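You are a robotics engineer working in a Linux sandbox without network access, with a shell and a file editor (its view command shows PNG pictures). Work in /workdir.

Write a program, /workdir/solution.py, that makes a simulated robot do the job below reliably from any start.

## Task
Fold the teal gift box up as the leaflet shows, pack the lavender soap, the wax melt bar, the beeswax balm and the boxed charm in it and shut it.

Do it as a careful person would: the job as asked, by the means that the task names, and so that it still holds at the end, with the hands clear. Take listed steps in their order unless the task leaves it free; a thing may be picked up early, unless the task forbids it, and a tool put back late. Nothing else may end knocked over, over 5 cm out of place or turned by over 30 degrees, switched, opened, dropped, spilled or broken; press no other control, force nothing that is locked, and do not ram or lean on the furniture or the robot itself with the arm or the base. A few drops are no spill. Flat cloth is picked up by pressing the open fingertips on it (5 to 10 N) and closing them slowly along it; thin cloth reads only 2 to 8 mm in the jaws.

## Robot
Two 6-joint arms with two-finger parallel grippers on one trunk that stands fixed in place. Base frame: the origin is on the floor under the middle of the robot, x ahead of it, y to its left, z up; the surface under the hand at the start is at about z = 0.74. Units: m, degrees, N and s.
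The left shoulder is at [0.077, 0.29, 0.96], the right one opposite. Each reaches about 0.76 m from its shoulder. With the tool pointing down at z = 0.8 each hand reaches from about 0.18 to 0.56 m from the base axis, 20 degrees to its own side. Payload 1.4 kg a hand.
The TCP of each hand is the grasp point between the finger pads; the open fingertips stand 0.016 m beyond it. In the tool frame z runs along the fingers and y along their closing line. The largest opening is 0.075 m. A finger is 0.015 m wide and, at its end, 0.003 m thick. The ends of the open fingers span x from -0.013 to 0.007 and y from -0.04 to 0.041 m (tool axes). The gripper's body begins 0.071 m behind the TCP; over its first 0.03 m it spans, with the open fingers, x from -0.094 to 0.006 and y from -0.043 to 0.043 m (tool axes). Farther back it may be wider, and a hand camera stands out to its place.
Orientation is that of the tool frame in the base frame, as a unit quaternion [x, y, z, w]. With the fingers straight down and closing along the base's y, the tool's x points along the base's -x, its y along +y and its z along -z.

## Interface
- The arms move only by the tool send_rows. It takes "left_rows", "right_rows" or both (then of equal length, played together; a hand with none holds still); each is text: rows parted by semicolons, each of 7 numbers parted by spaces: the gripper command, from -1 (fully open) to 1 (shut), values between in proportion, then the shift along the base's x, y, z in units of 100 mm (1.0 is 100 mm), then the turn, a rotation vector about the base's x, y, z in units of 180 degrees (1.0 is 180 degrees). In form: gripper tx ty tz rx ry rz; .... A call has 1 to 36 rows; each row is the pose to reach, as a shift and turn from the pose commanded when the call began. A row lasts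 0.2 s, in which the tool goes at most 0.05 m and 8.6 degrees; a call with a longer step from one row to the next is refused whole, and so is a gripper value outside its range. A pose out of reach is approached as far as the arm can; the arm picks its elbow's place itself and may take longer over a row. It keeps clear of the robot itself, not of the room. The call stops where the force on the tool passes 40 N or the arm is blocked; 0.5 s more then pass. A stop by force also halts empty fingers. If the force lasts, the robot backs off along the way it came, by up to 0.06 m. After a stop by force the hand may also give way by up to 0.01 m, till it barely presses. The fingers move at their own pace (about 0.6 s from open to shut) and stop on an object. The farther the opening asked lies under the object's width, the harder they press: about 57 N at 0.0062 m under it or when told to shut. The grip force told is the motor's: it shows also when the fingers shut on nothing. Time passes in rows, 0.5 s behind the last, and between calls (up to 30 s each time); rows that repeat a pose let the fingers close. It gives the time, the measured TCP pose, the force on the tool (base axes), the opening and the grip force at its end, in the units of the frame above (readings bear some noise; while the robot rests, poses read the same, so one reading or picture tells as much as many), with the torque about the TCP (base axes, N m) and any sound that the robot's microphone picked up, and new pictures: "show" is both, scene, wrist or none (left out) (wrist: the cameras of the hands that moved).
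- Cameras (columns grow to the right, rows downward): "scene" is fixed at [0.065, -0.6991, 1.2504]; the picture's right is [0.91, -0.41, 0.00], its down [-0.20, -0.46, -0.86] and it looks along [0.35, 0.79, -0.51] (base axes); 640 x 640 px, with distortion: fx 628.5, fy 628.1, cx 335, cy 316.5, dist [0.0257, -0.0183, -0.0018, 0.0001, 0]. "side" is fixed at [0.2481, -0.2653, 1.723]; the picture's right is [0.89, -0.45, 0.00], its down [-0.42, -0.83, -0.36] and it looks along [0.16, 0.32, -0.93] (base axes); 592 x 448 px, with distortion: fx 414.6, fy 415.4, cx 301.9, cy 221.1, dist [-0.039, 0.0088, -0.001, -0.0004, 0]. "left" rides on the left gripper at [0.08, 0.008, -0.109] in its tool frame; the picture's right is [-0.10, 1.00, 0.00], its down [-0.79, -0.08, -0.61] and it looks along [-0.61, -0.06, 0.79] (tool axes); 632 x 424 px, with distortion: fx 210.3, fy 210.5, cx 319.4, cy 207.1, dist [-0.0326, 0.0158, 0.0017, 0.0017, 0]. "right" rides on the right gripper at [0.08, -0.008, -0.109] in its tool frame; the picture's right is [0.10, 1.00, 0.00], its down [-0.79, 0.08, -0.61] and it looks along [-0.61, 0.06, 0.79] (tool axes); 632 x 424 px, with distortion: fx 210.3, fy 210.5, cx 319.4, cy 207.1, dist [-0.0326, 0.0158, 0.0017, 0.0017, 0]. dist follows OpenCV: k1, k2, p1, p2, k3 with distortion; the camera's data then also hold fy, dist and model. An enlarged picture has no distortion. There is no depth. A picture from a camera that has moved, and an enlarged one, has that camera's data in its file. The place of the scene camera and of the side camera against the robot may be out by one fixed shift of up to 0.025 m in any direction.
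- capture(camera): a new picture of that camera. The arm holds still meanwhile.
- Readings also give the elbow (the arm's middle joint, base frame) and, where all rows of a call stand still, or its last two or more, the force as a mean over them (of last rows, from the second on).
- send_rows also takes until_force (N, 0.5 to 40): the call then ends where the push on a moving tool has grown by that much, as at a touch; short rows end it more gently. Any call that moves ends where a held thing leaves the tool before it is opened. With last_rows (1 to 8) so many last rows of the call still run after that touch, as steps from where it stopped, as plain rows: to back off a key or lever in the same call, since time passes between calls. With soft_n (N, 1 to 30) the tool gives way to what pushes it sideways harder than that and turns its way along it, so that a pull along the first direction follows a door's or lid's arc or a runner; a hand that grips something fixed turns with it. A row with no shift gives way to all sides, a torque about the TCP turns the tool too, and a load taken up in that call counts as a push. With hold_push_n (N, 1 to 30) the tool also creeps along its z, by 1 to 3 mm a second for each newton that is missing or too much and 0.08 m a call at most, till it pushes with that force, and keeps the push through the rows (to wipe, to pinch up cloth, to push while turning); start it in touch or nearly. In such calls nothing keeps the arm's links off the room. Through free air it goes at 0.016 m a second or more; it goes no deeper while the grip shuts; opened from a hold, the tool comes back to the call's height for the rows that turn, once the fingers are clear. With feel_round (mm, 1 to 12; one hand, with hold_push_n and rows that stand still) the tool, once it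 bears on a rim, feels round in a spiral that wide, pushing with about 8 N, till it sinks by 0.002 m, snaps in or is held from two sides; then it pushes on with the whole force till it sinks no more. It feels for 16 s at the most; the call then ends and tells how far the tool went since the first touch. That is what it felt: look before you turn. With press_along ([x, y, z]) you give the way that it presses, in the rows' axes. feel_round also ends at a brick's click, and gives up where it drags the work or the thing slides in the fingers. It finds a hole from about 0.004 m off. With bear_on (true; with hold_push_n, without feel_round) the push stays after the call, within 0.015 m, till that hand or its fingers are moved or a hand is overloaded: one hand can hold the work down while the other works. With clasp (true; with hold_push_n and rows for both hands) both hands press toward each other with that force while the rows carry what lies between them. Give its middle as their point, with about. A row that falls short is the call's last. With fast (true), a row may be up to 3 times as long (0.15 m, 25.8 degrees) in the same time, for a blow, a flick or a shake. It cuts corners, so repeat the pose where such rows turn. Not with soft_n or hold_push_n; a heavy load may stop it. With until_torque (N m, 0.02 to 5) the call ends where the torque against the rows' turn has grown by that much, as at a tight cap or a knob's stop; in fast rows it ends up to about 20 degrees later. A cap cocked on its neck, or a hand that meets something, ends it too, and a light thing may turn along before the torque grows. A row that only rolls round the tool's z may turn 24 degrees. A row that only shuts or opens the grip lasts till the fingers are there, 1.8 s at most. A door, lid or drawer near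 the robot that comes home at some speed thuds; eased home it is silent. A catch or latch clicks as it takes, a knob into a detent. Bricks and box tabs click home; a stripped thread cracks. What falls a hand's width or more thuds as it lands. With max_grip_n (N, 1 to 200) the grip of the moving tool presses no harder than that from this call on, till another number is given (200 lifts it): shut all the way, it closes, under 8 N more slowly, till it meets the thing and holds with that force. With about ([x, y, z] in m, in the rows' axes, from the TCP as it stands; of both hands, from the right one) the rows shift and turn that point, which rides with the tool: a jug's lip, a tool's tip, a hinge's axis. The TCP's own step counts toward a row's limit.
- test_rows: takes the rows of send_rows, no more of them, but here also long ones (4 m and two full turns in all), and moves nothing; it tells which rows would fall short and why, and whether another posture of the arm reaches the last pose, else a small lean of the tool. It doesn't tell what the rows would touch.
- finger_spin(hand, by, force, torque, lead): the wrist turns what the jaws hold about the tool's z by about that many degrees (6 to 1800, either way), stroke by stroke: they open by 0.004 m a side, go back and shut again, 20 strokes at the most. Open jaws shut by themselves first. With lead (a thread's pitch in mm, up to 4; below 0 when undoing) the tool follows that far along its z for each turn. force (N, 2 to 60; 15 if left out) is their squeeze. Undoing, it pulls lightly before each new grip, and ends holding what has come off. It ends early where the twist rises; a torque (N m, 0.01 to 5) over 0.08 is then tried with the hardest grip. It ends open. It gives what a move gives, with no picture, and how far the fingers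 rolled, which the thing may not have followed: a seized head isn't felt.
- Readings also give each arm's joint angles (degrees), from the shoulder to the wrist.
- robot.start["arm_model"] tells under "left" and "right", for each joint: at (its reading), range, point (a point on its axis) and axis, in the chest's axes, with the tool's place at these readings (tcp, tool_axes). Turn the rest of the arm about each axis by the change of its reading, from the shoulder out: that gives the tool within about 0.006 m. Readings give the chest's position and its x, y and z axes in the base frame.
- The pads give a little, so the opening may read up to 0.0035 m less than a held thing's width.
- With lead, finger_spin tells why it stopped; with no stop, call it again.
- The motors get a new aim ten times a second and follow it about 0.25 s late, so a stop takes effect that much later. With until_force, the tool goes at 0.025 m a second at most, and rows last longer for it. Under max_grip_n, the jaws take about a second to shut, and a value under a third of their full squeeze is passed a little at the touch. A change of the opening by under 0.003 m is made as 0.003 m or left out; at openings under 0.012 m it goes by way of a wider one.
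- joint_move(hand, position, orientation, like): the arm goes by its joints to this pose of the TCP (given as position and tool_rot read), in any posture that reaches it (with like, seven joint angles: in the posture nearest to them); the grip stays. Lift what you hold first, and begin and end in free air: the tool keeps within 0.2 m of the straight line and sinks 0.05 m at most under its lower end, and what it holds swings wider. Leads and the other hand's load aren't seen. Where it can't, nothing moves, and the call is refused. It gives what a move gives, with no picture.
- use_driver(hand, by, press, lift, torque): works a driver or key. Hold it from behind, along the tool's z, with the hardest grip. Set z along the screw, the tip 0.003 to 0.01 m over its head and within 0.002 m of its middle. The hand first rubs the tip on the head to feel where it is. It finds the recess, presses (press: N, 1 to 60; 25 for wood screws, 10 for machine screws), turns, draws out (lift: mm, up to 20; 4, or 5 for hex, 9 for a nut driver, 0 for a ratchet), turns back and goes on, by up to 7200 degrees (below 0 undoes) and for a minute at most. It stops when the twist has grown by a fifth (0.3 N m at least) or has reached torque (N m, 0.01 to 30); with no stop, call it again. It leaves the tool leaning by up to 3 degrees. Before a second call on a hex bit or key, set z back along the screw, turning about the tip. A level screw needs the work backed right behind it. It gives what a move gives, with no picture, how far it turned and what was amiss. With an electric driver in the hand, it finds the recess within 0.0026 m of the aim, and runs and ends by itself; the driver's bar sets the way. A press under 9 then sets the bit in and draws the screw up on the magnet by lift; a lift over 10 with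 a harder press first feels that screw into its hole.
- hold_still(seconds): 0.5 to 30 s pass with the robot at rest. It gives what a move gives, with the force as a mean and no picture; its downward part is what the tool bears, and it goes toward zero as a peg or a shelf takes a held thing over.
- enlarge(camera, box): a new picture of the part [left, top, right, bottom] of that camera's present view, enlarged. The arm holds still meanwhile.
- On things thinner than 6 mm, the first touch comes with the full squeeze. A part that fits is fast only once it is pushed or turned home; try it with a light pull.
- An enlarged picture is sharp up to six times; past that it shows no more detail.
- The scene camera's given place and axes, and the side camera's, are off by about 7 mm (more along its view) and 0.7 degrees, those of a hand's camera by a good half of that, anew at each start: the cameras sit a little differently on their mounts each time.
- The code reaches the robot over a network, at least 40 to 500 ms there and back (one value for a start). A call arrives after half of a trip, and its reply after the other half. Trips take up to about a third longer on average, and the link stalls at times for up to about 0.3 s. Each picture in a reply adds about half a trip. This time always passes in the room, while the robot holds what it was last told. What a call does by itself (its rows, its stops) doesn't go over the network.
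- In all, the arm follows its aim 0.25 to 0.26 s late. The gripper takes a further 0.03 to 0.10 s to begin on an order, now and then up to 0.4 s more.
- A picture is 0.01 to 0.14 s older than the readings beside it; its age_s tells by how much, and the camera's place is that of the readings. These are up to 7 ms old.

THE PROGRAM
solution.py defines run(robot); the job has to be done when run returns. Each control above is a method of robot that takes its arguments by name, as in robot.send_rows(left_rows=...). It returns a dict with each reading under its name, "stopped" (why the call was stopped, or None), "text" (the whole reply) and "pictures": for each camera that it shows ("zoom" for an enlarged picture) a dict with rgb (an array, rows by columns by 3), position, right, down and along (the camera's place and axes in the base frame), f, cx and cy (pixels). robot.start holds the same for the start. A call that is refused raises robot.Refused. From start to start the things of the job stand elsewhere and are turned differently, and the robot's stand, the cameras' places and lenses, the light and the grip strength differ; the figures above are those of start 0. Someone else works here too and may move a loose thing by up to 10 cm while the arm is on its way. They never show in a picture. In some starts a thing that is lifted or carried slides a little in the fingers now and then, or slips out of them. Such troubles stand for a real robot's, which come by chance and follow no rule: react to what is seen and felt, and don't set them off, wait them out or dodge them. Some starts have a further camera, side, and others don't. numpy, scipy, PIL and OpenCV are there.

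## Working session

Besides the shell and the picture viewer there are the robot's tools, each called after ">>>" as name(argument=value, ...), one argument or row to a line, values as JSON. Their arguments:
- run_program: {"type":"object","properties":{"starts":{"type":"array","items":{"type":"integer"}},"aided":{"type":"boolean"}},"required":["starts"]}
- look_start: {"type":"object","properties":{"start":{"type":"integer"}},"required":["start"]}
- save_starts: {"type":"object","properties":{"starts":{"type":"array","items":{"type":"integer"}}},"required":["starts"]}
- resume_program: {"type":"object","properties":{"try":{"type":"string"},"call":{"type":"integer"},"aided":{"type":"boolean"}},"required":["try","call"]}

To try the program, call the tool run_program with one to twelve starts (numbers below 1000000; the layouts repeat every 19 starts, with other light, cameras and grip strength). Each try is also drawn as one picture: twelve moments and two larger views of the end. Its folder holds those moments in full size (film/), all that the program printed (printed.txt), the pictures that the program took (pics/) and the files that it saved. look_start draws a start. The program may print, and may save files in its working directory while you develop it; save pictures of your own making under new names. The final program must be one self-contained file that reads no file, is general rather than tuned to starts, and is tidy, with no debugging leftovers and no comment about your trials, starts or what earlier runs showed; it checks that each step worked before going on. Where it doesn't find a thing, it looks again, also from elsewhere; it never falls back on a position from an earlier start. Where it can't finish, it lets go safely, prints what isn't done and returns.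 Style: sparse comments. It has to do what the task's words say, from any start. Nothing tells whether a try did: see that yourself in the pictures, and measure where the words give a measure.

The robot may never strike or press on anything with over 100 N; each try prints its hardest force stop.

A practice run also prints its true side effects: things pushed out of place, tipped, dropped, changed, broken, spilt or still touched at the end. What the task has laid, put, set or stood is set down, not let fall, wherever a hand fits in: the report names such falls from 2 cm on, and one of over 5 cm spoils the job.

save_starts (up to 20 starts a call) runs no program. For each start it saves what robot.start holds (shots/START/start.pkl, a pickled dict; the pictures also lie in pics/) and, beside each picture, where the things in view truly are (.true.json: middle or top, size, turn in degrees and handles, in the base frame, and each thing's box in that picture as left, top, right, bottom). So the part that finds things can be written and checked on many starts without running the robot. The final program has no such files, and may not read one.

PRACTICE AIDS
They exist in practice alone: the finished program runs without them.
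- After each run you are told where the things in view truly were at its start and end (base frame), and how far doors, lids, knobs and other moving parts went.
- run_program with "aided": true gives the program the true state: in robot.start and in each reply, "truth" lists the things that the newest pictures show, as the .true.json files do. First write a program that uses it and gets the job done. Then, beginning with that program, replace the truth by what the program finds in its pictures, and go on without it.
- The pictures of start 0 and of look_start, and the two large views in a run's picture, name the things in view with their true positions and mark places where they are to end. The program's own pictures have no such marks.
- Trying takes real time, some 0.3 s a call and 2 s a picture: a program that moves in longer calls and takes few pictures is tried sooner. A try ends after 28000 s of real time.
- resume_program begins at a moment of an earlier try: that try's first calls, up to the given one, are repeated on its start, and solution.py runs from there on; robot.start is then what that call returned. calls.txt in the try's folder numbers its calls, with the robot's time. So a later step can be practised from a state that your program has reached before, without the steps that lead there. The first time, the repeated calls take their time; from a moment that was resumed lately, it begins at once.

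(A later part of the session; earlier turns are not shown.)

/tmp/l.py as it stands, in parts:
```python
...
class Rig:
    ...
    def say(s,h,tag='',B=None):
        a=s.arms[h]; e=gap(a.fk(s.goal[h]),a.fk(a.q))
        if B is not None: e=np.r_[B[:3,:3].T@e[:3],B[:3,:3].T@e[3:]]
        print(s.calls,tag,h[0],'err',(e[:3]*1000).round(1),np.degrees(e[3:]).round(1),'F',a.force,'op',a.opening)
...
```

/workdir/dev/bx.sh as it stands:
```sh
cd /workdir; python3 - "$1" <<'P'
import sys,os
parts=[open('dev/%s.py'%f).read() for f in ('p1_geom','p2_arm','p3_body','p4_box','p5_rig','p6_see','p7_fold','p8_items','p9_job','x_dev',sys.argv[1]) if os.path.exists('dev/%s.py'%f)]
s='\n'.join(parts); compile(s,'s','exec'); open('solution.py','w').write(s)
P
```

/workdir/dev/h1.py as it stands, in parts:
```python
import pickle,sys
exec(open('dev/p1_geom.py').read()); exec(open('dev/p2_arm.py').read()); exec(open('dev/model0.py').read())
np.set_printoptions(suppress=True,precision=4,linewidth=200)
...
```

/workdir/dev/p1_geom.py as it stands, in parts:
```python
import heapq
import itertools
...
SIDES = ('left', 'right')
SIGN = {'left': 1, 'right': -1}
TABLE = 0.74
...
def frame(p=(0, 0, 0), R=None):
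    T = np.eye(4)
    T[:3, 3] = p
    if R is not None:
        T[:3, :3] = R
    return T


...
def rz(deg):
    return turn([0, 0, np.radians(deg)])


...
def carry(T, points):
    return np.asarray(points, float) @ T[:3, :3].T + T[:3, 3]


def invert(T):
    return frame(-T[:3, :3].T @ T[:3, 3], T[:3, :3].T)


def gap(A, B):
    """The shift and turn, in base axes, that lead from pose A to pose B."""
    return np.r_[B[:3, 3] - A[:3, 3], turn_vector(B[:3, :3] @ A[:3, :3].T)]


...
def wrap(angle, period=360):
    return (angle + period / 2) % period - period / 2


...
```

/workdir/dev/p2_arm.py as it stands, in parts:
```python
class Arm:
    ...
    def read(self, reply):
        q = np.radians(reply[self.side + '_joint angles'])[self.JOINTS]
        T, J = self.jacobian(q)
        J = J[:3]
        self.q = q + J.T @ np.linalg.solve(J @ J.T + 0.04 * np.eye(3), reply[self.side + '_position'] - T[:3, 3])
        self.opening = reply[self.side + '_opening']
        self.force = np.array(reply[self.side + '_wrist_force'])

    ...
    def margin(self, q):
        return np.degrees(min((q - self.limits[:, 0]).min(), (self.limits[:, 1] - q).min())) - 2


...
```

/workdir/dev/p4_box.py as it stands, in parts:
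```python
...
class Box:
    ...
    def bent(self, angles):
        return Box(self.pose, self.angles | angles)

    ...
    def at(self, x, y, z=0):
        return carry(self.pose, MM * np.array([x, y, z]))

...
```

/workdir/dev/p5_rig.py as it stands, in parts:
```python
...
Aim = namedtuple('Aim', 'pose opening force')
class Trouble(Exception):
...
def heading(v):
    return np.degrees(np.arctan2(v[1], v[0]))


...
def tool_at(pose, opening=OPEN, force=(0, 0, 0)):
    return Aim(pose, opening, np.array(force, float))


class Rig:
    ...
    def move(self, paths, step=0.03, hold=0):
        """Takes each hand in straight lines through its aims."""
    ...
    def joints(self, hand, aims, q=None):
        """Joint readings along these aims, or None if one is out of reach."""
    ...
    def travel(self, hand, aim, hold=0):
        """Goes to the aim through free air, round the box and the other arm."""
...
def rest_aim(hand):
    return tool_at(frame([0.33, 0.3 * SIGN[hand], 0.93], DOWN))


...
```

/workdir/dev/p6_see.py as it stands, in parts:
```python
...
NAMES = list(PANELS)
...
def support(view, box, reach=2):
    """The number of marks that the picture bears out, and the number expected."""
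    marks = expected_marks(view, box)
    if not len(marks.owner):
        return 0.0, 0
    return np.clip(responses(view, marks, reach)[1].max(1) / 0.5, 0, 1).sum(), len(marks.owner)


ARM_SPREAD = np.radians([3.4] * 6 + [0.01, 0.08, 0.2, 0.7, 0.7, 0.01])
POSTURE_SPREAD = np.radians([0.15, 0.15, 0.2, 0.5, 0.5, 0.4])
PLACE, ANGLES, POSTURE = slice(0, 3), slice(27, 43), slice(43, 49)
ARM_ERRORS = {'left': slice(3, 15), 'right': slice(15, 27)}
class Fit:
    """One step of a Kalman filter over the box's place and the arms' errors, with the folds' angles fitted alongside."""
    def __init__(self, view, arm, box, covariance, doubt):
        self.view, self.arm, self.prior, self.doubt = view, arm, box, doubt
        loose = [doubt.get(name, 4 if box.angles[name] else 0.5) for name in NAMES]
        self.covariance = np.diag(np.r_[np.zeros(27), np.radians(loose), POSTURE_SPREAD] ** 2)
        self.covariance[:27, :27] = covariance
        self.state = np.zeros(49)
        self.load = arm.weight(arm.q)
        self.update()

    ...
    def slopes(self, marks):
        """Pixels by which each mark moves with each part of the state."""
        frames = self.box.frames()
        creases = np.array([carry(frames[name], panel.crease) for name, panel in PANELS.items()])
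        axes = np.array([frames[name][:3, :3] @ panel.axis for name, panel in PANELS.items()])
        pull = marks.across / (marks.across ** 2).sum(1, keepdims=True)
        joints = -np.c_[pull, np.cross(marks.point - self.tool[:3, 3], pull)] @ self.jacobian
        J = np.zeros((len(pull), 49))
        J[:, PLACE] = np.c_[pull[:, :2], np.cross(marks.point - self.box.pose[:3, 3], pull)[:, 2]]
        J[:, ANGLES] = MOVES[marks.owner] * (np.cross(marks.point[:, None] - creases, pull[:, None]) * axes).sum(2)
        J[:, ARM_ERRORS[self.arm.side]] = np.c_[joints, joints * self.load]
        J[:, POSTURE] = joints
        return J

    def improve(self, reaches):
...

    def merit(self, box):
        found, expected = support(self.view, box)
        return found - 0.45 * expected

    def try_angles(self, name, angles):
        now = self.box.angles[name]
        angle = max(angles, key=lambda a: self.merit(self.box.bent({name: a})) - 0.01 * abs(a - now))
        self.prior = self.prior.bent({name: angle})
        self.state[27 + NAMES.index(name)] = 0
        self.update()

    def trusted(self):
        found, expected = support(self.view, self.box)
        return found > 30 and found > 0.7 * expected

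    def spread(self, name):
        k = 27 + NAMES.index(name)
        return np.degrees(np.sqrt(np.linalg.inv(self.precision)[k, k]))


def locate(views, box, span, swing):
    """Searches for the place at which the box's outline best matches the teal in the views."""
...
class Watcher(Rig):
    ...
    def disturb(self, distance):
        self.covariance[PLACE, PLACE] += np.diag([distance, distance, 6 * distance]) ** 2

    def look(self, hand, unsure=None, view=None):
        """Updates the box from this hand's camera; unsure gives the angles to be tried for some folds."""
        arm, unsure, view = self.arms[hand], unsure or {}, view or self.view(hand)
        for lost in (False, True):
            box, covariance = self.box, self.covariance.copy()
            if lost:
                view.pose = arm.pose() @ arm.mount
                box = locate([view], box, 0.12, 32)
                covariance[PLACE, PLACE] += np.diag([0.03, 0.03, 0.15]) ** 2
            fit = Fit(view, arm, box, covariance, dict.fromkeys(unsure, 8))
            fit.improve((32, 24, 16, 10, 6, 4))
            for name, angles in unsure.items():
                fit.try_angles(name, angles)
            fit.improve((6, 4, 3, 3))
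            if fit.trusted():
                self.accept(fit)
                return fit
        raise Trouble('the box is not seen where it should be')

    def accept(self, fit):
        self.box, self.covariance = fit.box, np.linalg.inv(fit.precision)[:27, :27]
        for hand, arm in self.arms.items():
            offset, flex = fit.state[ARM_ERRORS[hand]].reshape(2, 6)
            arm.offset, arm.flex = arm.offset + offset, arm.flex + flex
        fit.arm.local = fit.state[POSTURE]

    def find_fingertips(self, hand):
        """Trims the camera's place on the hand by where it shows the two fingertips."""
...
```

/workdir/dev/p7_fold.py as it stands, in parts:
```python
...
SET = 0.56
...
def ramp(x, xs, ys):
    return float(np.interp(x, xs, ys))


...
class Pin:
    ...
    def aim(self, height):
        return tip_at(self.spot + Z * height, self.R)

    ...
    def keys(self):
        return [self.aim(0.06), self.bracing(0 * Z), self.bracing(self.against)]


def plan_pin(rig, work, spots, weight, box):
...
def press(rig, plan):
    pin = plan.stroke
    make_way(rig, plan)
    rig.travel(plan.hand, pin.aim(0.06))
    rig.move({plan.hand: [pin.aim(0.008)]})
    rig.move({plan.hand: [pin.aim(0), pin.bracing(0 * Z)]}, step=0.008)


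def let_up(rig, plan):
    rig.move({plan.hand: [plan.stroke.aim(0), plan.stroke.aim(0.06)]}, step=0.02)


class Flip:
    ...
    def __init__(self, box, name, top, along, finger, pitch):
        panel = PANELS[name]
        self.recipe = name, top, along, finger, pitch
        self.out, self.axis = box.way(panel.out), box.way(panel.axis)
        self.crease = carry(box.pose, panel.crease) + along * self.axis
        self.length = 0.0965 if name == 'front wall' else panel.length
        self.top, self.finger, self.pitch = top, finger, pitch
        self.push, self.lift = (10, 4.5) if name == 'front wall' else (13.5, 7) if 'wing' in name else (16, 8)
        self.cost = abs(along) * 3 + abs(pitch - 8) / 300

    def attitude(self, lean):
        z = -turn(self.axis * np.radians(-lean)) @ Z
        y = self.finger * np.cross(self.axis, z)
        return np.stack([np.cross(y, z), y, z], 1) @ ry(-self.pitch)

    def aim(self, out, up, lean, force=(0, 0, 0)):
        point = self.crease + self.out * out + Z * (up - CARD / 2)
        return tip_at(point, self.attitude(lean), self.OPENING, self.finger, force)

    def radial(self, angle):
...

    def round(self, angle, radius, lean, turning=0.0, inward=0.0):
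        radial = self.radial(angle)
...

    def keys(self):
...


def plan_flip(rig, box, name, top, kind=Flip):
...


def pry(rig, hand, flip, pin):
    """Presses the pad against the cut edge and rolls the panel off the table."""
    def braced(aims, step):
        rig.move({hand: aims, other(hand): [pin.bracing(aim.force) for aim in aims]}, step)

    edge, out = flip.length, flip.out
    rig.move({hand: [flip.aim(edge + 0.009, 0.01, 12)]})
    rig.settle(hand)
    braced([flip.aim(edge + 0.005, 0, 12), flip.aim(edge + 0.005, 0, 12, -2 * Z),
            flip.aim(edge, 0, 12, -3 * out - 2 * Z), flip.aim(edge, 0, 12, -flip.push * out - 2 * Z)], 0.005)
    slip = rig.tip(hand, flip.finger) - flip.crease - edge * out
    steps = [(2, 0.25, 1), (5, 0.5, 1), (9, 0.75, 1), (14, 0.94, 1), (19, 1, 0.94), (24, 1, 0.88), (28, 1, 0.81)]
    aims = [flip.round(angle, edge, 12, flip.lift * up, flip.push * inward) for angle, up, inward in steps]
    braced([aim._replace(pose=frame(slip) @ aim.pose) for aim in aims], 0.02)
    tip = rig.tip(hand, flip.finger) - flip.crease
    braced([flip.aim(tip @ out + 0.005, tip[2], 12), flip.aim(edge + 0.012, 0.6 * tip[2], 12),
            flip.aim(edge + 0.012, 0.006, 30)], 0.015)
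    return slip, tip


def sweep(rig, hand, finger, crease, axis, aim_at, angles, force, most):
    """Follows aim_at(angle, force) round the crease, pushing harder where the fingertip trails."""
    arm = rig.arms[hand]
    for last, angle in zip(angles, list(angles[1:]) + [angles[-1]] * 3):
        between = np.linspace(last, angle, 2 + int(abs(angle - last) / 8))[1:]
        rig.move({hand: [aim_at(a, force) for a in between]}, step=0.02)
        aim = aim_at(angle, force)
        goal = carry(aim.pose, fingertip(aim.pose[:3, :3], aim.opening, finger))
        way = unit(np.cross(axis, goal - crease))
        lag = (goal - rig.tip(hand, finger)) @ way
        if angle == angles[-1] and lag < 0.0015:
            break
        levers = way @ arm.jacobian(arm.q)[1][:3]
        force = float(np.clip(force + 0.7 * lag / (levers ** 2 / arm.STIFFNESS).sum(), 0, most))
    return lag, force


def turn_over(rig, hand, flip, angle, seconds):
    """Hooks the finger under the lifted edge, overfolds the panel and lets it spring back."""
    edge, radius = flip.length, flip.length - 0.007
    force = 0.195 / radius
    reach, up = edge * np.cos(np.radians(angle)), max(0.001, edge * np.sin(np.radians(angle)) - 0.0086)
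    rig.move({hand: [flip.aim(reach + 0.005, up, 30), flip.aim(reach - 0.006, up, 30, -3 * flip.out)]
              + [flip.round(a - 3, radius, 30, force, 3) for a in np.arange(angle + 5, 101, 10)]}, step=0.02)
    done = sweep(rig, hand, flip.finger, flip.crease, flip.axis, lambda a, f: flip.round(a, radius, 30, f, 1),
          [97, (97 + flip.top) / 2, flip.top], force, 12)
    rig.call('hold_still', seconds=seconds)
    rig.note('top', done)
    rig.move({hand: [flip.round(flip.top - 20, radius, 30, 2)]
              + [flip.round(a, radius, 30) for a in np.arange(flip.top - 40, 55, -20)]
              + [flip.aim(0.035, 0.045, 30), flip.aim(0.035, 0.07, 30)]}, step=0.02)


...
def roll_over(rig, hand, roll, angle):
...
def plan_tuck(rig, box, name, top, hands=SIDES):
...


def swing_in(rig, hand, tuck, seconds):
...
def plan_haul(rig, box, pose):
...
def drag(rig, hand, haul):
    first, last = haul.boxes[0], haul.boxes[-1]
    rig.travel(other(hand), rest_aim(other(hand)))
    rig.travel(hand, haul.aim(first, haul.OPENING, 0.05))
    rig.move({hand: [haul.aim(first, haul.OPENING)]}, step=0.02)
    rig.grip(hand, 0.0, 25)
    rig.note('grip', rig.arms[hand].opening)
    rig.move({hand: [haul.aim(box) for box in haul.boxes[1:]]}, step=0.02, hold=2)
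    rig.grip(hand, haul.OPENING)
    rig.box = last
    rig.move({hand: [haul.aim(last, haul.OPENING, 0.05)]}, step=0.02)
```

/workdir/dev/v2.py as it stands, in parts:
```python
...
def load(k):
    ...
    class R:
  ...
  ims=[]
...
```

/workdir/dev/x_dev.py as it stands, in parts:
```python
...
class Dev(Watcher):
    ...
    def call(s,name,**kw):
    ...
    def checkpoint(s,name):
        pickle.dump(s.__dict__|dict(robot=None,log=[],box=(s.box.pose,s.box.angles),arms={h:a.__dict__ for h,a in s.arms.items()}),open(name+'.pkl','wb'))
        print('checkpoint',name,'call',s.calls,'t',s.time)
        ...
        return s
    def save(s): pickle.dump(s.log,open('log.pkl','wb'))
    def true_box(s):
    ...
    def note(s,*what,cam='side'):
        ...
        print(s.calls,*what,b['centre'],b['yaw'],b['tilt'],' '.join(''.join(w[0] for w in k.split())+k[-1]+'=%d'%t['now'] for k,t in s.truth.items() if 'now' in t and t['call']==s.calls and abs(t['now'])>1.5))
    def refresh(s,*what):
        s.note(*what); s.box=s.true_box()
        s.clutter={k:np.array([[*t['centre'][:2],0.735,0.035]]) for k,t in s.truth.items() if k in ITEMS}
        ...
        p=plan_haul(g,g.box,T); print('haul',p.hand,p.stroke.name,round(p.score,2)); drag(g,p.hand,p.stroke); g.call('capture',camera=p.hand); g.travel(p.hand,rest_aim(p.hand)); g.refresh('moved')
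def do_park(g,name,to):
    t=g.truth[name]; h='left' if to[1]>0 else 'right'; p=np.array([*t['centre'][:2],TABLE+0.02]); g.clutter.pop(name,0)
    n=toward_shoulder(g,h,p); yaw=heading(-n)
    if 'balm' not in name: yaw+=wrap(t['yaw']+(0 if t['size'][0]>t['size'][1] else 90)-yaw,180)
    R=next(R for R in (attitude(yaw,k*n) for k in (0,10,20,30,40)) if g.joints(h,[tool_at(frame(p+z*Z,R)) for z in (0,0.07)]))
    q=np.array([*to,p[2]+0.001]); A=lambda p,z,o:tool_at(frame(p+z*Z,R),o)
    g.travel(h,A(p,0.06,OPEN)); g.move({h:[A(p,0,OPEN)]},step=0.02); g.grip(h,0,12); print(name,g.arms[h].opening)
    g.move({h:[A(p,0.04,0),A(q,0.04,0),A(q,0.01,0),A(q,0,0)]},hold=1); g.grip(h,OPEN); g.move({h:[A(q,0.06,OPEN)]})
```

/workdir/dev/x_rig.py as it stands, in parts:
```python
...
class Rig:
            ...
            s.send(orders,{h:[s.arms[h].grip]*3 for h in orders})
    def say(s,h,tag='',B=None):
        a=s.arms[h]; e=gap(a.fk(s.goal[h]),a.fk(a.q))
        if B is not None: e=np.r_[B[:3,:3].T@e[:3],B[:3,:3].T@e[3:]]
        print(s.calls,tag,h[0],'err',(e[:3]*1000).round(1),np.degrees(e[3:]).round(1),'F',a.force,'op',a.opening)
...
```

View /tmp/m.png

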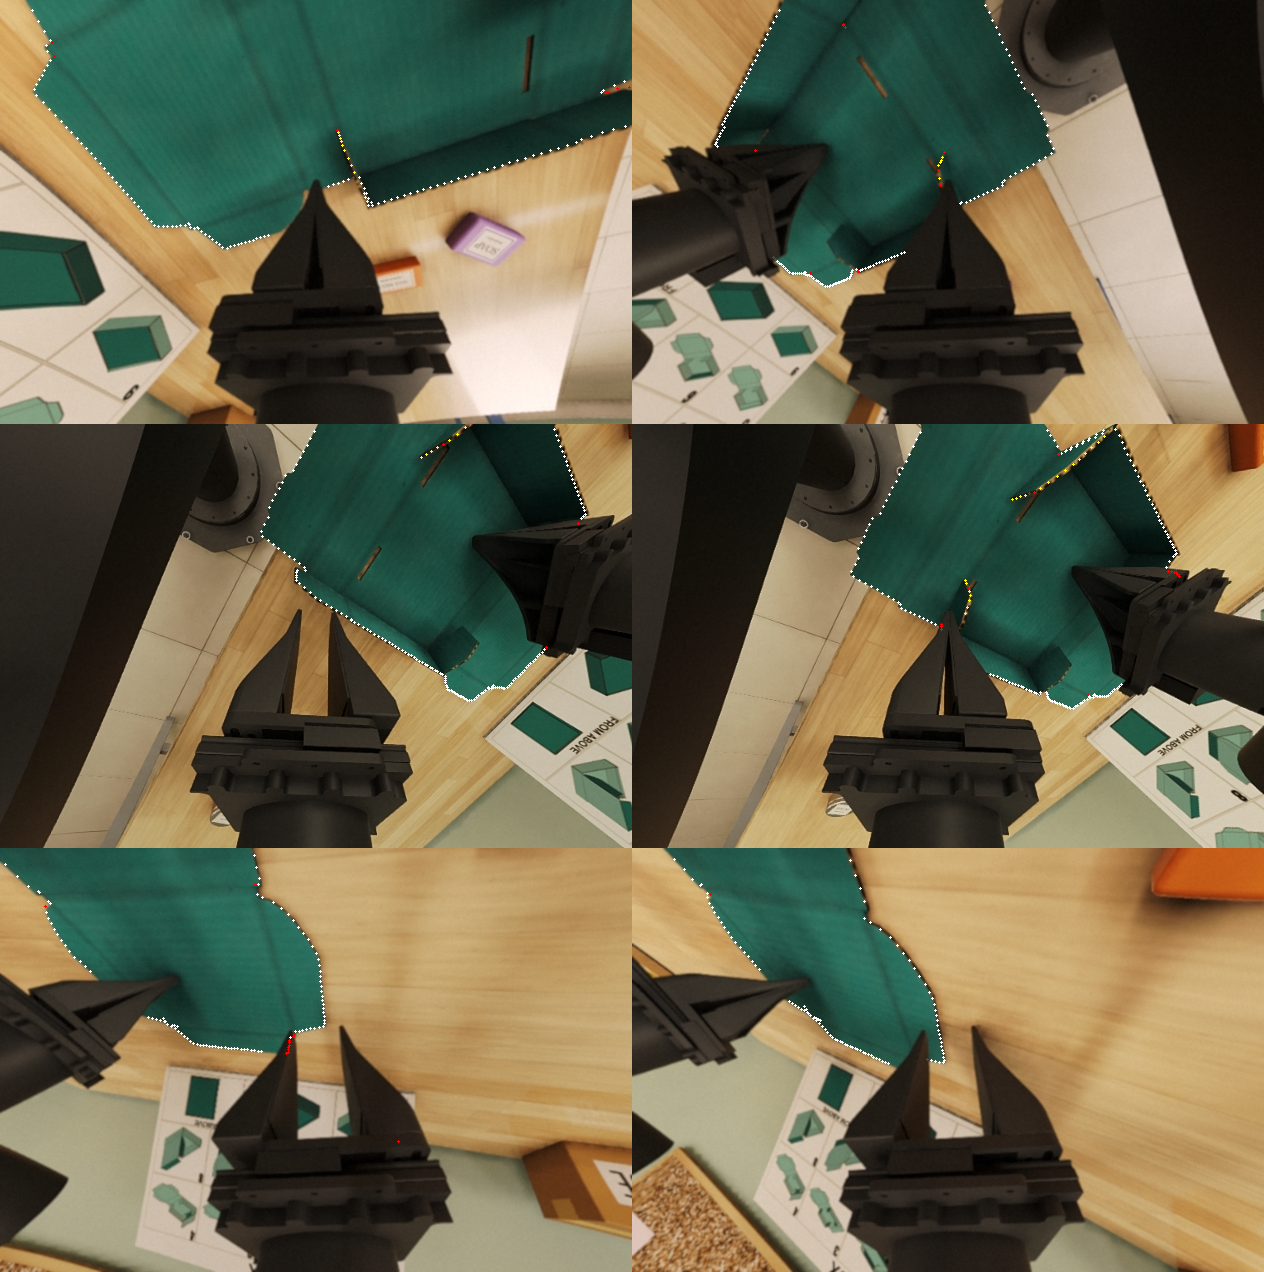

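```bash
cd /workdir; sed -i 's/slice(27, 43), slice(43, 49)/slice(27, 42), slice(42, 48)/; s/np.zeros(49)/np.zeros(POSTURE.stop)/; s/np.zeros((len(pull), 49))/np.zeros((len(pull), POSTURE.stop))/' dev/p6_see.py; sh dev/bx.sh e12; python3 dev/v2.py
```

```text
0 1.8 [ -5. -14.  -3.] [7. 6. 0.] [219. 223.] [186. 194.] [0.39 0.45] [0.4  0.46]
1 1.8 [-25.  -1.   0.] [ 7. -3. -1.] [207. 209.] [241. 263.] [0.38 0.42] [0.35 0.41]
2 1.7 [ -60.  -49. -172.] [ -60.  -49. -172.] ('lost', array([ 68., 265.])) ('lost', array([ 21., 199.])) [0.38 0.43] [0.4  0.44]
3 1.8 [-144.   16.  171.] [-122.    3. -179.] ('lost', array([ 47., 271.])) [143. 181.] [0.4  0.44] [0.39 0.43]
4 1.7 [  6. -16.  -2.] [-1.  2. -0.] [243. 250.] [244. 248.] [0.38 0.43] [0.38 0.42]
5 1.6 [-43.  -1.  12.] [  8. -11.  -3.] [254. 263.] [222. 231.] [0.38 0.43] [0.38 0.43]
6 1.6 [-30. -19.   2.] [11. -5.  0.] [225. 252.] [257. 259.] [0.36 0.41] [0.38 0.43]
7 1.6 [ 3. -6.  1.] [-10.   4.   2.] [231. 264.] [244. 253.] [0.38 0.43] [0.38 0.43]
8 1.6 [ 9. -4.  4.] [ 8. -4.  1.] [235. 239.] [212. 228.] [0.38 0.43] [0.39 0.44]
9 1.5 [-3. -2. -2.] [-6. -9. -2.] [266. 268.] [255. 265.] [0.4  0.45] [0.4  0.44]
10 1.6 [-19.   3.  -1.] [ 9. -0. -1.] [229. 235.] [247. 252.] [0.4  0.45] [0.39 0.44]
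11 1.6 [-29.   8.   0.] [ 4. -5. -2.] [205. 210.] [211. 215.] [0.4  0.47] [0.39 0.46]
12 1.7 [-23.   2.   0.] [ 4. -4. -1.] [190. 192.] [247. 259.] [0.4  0.45] [0.34 0.41]
13 1.7 [-9. -6.  0.] [-7.  3.  1.] [235. 240.] [209. 220.] [0.38 0.44] [0.37 0.43]
14 1.6 [-18.  -7.  -3.] [3. 7. 0.] [222. 235.] [196. 198.] [0.35 0.41] [0.38 0.43]
15 1.3 [ -9. -12.  -3.] [ 1. -5. -1.] [241. 251.] [248. 262.] [0.38 0.44] [0.39 0.44]
16 1.3 [101.  16. 178.] [ 95.  27. 179.] ('lost', array([ 12., 260.])) [144. 198.] [0.38 0.43] [0.4  0.44]
17 1.5 [-25.  -3.   0.] [-3.  0. -1.] [246. 253.] [185. 227.] [0.39 0.45] [0.38 0.43]
18 1.5 [-11. -11.   1.] [-9.  2.  1.] [250. 262.] [206. 221.] [0.37 0.42] [0.38 0.43]
```

```bash
cd /workdir; python3 - <<'E'
p='dev/p6_see.py'; s=open(p).read()
a=s.index("    def look(self, hand"); b=s.index("    def accept(")
s=s[:a]+'''    def fitted(self, hand, view, box, unsure, afresh):
        covariance = self.covariance.copy()
        covariance[PLACE, PLACE] += afresh * np.diag([0.03, 0.03, 0.15]) ** 2
        fit = Fit(view, self.arms[hand], box, covariance, dict.fromkeys(unsure, 8))
        fit.improve((32, 24, 16, 10, 6, 4))
        for name, angles in unsure.items():
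            fit.try_angles(name, angles)
        fit.improve((6, 4, 3, 3))
        return fit

    def look(self, hand, unsure=None, view=None):
        """Updates the box from this hand's camera; unsure gives the angles to be tried for some folds."""
        unsure, view = unsure or {}, view or self.view(hand)
        pose = view.pose
        fit = self.fitted(hand, view, self.box, unsure, False)
        if not fit.trusted():
            view.pose = pose
            fit = self.fitted(hand, view, locate([view], self.box, 0.12, 32), unsure, True)
        if not fit.trusted():
            raise Trouble('the box is not seen where it should be')
        self.accept(fit)
        return fit

    def find_blank(self):
        views = [self.view(hand) for hand in SIDES]
        guesses = [locate(views, Box(frame([0.42, 0, TABLE], rz(yaw))), 0.2, 48) for yaw in range(0, 360, 90)]
        fits = [[self.fitted(hand, view, guess, {}, True) for hand, view in zip(SIDES, views)] for guess in guesses]
        fit = max(max(fits, key=lambda pair: sum(fit.merit for fit in pair)), key=lambda fit: fit.merit)
        if not fit.trusted():
            raise Trouble('the flat box is not seen')
        self.accept(fit)

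'''+s[b:]
s=s.replace("""        self.view, self.arm, self.prior, self.doubt = view, arm, box, doubt""","""        self.view, self.arm, self.prior, self.doubt = copy.copy(view), arm, box, doubt""")
s=s.replace("""        pose = view.pose
        fit = self.fitted(hand, view, self.box, unsure, False)
        if not fit.trusted():
            view.pose = pose
""","""        fit = self.fitted(hand, view, self.box, unsure, False)
        if not fit.trusted():
""")
s=s.replace("""    def merit(self, box):
        found, expected = support(self.view, box)
        return found - 0.45 * expected
""","""    @property
    def merit(self):
        return merit(self.view, self.box)
""").replace("key=lambda a: self.merit(self.box.bent({name: a}))","key=lambda a: merit(self.view, self.box.bent({name: a}))")
s=s.replace("""ARM_SPREAD =""","""def merit(view, box):
    found, expected = support(view, box)
    return found - 0.45 * expected


ARM_SPREAD =""",1)
open(p,'w').write(s)
p='dev/p1_geom.py'; s=open(p).read(); s=s.replace("import heapq","import copy\nimport heapq"); open(p,'w').write(s)

p='dev/p7_fold.py'; s=open(p).read()
a=s.index("    slip = rig.tip(hand, flip.finger)"); b=s.index("def sweep(")
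s=s[:a]+'''    slip = rig.tip(hand, flip.finger) - flip.crease - edge * out
    angle, lift = 0, 0.8 * flip.lift
    for _ in range(8):
        push = min(max(flip.push, 1.8 * lift) * ramp(angle, [5, 25], [1, 0.8]), 18)
        force = lift * flip.radial(angle + 94) - push * flip.radial(angle + 4)
        braced([Aim(frame(slip) @ flip.round(angle + 10, edge, 12).pose, flip.OPENING, force)], 0.003)
        tip = rig.tip(hand, flip.finger) - slip - flip.crease
        last, angle = angle, np.degrees(np.arctan2(tip[2], tip @ out))
        rig.say('  pry', round(lift, 1), round(angle), tip * 1000, rig.arms[hand].force)
        if angle > flip.enough or np.hypot(tip[2], tip @ out) < edge - 0.009:
            break
        lift = min(lift + 1.5 * (angle < last + 5), 1.5 * flip.lift)
    tip = rig.tip(hand, flip.finger) - flip.crease
    braced([flip.aim(tip @ out + 0.005, tip[2], 12), flip.aim(edge + 0.012, 0.6 * tip[2], 12),
            flip.aim(edge + 0.012, 0.008, 30)], 0.015)
    return slip


'''+s[b:]
s=s.replace("""self.push, self.lift = (10, 4.5) if name == 'front wall' else (13.5, 7) if 'wing' in name else (16, 8)""","""self.push, self.lift, self.enough = (10, 4.5, 20) if name == 'front wall' else (15, 8, 27)""")
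s=s.replace("flip.aim(edge + 0.005, 0, 12, -2 * Z),","flip.aim(edge + 0.005, 0, 12, -3 * Z),").replace("-3 * out - 2 * Z)","-3 * out - 3 * Z)")
s=s.replace("rig.note('top', done)","rig.say('  top', np.round(done, 3))")
s=s.replace("rig.note('grip', rig.arms[hand].opening)","rig.say('  grip', rig.arms[hand].opening)")
s=s.replace("""    rig.travel(hand, haul.aim(first, haul.OPENING, 0.05))
    rig.move({hand: [haul.aim(first, haul.OPENING)]}, step=0.02)""","""    rig.travel(hand, haul.aim(first, haul.OPENING, 0.05), hold=2)
    rig.look(hand)
    rig.move({hand: [haul.aim(rig.box, haul.OPENING, 0.05), haul.aim(rig.box, haul.OPENING)]}, step=0.02)""")
s=s.replace("""    rig.box = last
    rig.move({hand: [haul.aim(last, haul.OPENING, 0.05)]}, step=0.02)""","""    rig.box = last
    rig.move({hand: [haul.aim(last, haul.OPENING, 0.05)]}, step=0.02, hold=2)
    rig.disturb(0.01)
    rig.look(hand)""")
open(p,'w').write(s)
E
cat > dev/p9_job.py <<'E'

def survey(rig):
    """Finds the blank, and learns each arm's errors by looking at it from several postures."""
    rig.find_blank()
    for hand in SIDES:
        rig.look(hand)
    rig.move({hand: [rest_aim(hand)] for hand in SIDES})
    middle = np.clip(rig.box.at(40, 0), [0.36, -0.08, 0], [0.46, 0.08, 1])
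    for hand, sign in SIGN.items():
        trimmed = False
        for shift, yaw, lean in (([-0.03, 0.12, 0.08], 0, [0, 40, 0]), ([0.1, 0.04, 0.1], -15, [-22, 0, 0]),
                                 ([-0.02, 0.03, 0.1], -70, [0, 0, 0]), ([0, 0.1, 0.1], 50, [0, 0, 0])):
            flip = np.array([1, sign, 1])
            rig.travel(hand, tool_at(frame(middle + shift * flip, attitude(yaw * sign, lean * flip))), hold=3)
            trimmed = trimmed or rig.find_fingertips(hand)
            rig.look(hand)
        rig.travel(hand, rest_aim(hand))


def begin(rig, work, pin):
    """Pins the card, and fits the stroke to where the working hand then sees it."""
    press(rig, pin)
    rig.travel(work.hand, work.stroke.keys()[0], hold=2)
    return aimed(rig, work)


def aimed(rig, work, unsure=None):
    rig.disturb(0.005)
    rig.look(work.hand, unsure)
    return type(work.stroke)(rig.box, *work.stroke.recipe)


def fold_flat(rig, name, top, spots, seconds=4, kind=Flip):
    work = plan_flip(rig, rig.box, name, top, kind)
    pin = plan_pin(rig, work, [rig.box.at(*spot, 3) for spot in spots], 25, rig.box)
    rig.plans(name, work, pin)
    flip = begin(rig, work, pin)
    for _ in range(3):
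        rig.say('  slip', pry(rig, work.hand, flip, pin.stroke) * 1000)
        flip = aimed(rig, work, {name: range(0, 50, 2)})
        if rig.box.angles[name] > 6:
            break
        rig.move({work.hand: [flip.keys()[0]]})
    else:
        raise Trouble(f'the {name} does not lift')
    if kind is Roll:
        roll_over(rig, work.hand, flip, rig.box.angles[name])
    else:
        turn_over(rig, work.hand, flip, rig.box.angles[name], seconds)
    let_up(rig, pin)
    rig.box = rig.box.bent({name: SET * top} if kind is Flip else {name: 90, 'wall top': 90, 'inner wall': 90})
    aimed(rig, work, {name: range(0, 120, 3)})


def fold_ear(rig, side, end, top):
    name = f'{side} {end} ear'
    work = plan_tuck(rig, rig.box, name, top, (side,))
    spots = [rig.box.at(25 if end == 'front' else -25, -SIGN[side] * 35, 3), rig.box.at(150, -SIGN[side] * 40, 3)]
    pin = plan_pin(rig, work, spots, 14, rig.box)
    rig.plans(name, work, pin)
    swing_in(rig, work.hand, begin(rig, work, pin), 3)
    let_up(rig, pin)
    rig.box = rig.box.bent({name: 0.7 * top})
    aimed(rig, work, {name: range(0, 120, 3)})


def bring(rig, x, y, yaw):
    goal = frame([x, y, TABLE], rz(yaw))
    for _ in range(4):
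        miss = gap(rig.box.pose, goal)
        if np.linalg.norm(miss[:3]) < 0.015 and abs(miss[5]) < 0.08:
            return
        plan = plan_haul(rig, rig.box, goal)
        rig.say('haul', plan.hand, plan.stroke.name, round(plan.score, 2))
        drag(rig, plan.hand, plan.stroke)
E
python3 - <<'E'
p='/workdir/dev/x_dev.py'; s=open(p).read()
a=s.index("ITEMS=("); b=s.index("def do_park")
s=s[:a]+'''    def say(s,*w): print(s.calls,*w)
    def plans(s,name,work,pin): print(name,work.hand,round(work.score,2),work.stroke.recipe[2:4],'pin',round(pin.score,2),round(pin.stroke.weight),(carry(invert(s.box.pose),pin.stroke.spot)*1000).round()[:2],pin.stroke.R[:,2])
    def look(s,hand,unsure=None,view=None):
        view=view or s.view(hand); s.looks=getattr(s,'looks',[])
        s.looks.append(dict(call=s.calls,hand=hand,unsure=unsure,box=(s.box.pose,s.box.angles),cov=s.covariance.copy(),arms={h:copy.deepcopy(a.__dict__) for h,a in s.arms.items()},truth=copy.deepcopy(s.truth)))
        fit=super().look(hand,unsure,view); t=s.truth.get('teal gift box'); e=''
        if t and t['call']==s.calls: e=np.r_[(s.box.pose[:2,3]-t['centre'][:2])*1000,wrap(heading(s.box.pose[:3,0])-90-t['yaw'])].round().astype(int)
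        tr=lambda k:'/%.0f'%s.truth[k]['now'] if k in s.truth and s.truth[k]['call']==s.calls else ''
        bad=[k for k in NAMES[1:] if k in (unsure or {}) or tr(k) and abs(s.truth[k]['now']-s.box.angles[k])>4]
        print(s.calls,' look',hand[0],'%d/%d'%support(fit.view,s.box),e,' '.join('%s=%.0f%s~%.0f'%(short(k),s.box.angles[k],tr(k),fit.spread(k)) for k in bad))
        return fit
    def items(s):
        s.call('capture',camera='side'); s.clutter={k:np.array([[*t['centre'][:2],0.735,0.035]]) for k,t in s.truth.items() if k in ITEMS}
short=lambda k:''.join(w[0] for w in k.split())+k[-1]
ITEMS=('lavender soap','wax melt bar','beeswax balm','boxed charm')
'''+s[b:]
s=s.replace("dict(robot=None,log=[],","dict(robot=None,log=[],looks=[],").replace("def save(s): pickle.dump(s.log,open('log.pkl','wb'))","def save(s): pickle.dump(s.log,open('log.pkl','wb')); pickle.dump(getattr(s,'looks',[]),open('looks.pkl','wb'))")
a=s.index("    def refresh("); b=s.index("    def say(")
s=s[:a]+s[b:]
open(p,'w').write(s)
E
cat > dev/e13.py <<'E'
def run(robot):
    g=Dev(robot)
    try:
        survey(g); g.items(); g.checkpoint('cal')
        do_park(g,'boxed charm',(0.45,-0.42)); do_park(g,'beeswax balm',(0.33,-0.42)); g.travel('right',rest_aim('right')); g.items()
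        fold_flat(g,'left side',135,[(0,-15),(0,-35)]); bring(g,0.35,0,0)
        fold_flat(g,'right side',135,[(0,15),(0,35)]); g.checkpoint('sides')
        for sd in SIDES: fold_ear(g,sd,'back',118); fold_ear(g,sd,'front',105)
        g.checkpoint('ears')
        for sd in SIDES: fold_flat(g,sd+' lid wing',165,[(195,-SIGN[sd]*y) for y in (5,20,35)])
        g.checkpoint('wings')
        bring(g,0.39,0.0,-90); g.checkpoint('B')
        fold_flat(g,'front wall',90,[(30,0),(30,40),(30,-40)],kind=Roll); g.checkpoint('front')
    finally: g.save()
E
sh dev/bx.sh e13; cat > dev/v3.py <<'E'
exec(open('/workdir/dev/v2.py').read().split("if __name__")[0])
for k in range(19):
    g,T=load(k); b=T['teal gift box']; g.find_blank(); print(k,np.r_[(g.box.pose[:2,3]-b['centre'][:2])*1000,wrap(heading(g.box.pose[:3,0])-90-b['yaw'])].round(0),end=' ')
    middle = np.clip(g.box.at(40, 0), [0.36, -0.08, 0], [0.46, 0.08, 1])
    for hand, sign in SIGN.items():
        for shift, yaw, lean in (([-0.03, 0.12, 0.08], 0, [0, 40, 0]), ([0.1, 0.04, 0.1], -15, [-22, 0, 0]),([-0.02, 0.03, 0.1], -70, [0, 0, 0]), ([0, 0.1, 0.1], 50, [0, 0, 0])):
            flip = np.array([1, sign, 1]); q=g.joints(hand,[tool_at(frame(middle + shift * flip, attitude(yaw * sign, lean * flip)))]); print(q and round(g.arms[hand].margin(q[0])),end=' ')
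    print()
E
python3 dev/v3.py
```

```text
0 [ 3.  7. -0.] 45 49 32 38 48 41 25 35 
1 [-6.  0.  2.] 45 54 36 39 50 32 17 29 
2 [-14.  -5.  -2.] 48 40 24 32 46 51 34 39 
3 [  8. -17.  -1.] 39 37 23 26 48 None None 15 
4 [13. -2. -2.] 41 38 24 27 49 None None 19 
5 [ 11. -23.  -4.] 38 35 21 25 48 None None 18 
6 [6. 1. 1.] 47 27 15 27 47 35 20 28 
7 [ 8. -8. -1.] 41 38 24 27 46 None None 17 
8 [-10.  11.   5.] 44 35 21 27 47 None None 20 
9 [ 0. -0. -0.] 44 38 23 30 47 None 9 24 
10 [ 6.  6. -0.] 47 22 12 26 46 36 21 28 
11 [-9. -2.  2.] 47 42 26 36 44 48 31 38 
12 [ 7. -9. -2.] 45 44 28 33 47 None 3 26 
13 [-11.   4.  -0.] 46 46 30 38 46 46 30 37 
14 [-14.  -2.  -3.] 50 34 19 29 45 54 36 39 
15 [ 1. -2. -1.] 46 39 24 30 48 None 5 24 
16 [-3.  1.  1.] 42 35 22 26 48 None None 17 
17 [-6. -3. -2.] 47 None None 25 45 46 30 33 
18 [-11.   3.   0.] 48 30 15 31 45 51 34 37 
```

```bash
cd /workdir; python3 - <<'E'
p='dev/p9_job.py'; s=open(p).read()
s=s.replace("""    middle = np.clip(rig.box.at(40, 0), [0.36, -0.08, 0], [0.46, 0.08, 1])
    for hand, sign in SIGN.items():
        trimmed = False
""","""    for hand, sign in SIGN.items():
        flip, trimmed = np.array([1, sign, 1]), False
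        middle = np.clip(rig.box.at(40, 0) * flip, [0.36, 0, 0], [0.43, 0.1, 1])
""").replace("""            flip = np.array([1, sign, 1])
            rig.travel(hand, tool_at(frame(middle + shift * flip, attitude""","""            rig.travel(hand, tool_at(frame((middle + shift) * flip, attitude""").replace("[0.1, 0.04, 0.1], -15, [-22, 0, 0]","[0.1, 0.06, 0.1], -20, [-25, 0, 0]")
open(p,'w').write(s)
E
sh dev/bx.sh e13; cat > dev/v3.py <<'E'
exec(open('/workdir/dev/v2.py').read().split("if __name__")[0])
g,T=load(0)
for middle in np.array([[0.36,0,TABLE],[0.43,0,TABLE],[0.43,0.1,TABLE],[0.36,0.1,TABLE]]):
        for shift, yaw, lean in (([-0.03, 0.12, 0.08], 0, [0, 40, 0]), ([0.1, 0.06, 0.1], -20, [-25, 0, 0]),([-0.02, 0.03, 0.1], -70, [0, 0, 0]), ([0, 0.1, 0.1], 50, [0, 0, 0])):
            q=g.joints('left',[tool_at(frame(middle + shift, attitude(yaw, np.array(lean))))]); print(q and round(g.arms['left'].margin(q[0])),end=' ')
E
python3 dev/v3.py
```

```text
47 52 29 37 46 42 19 28 42 53 30 32 46 61 37 40 
```

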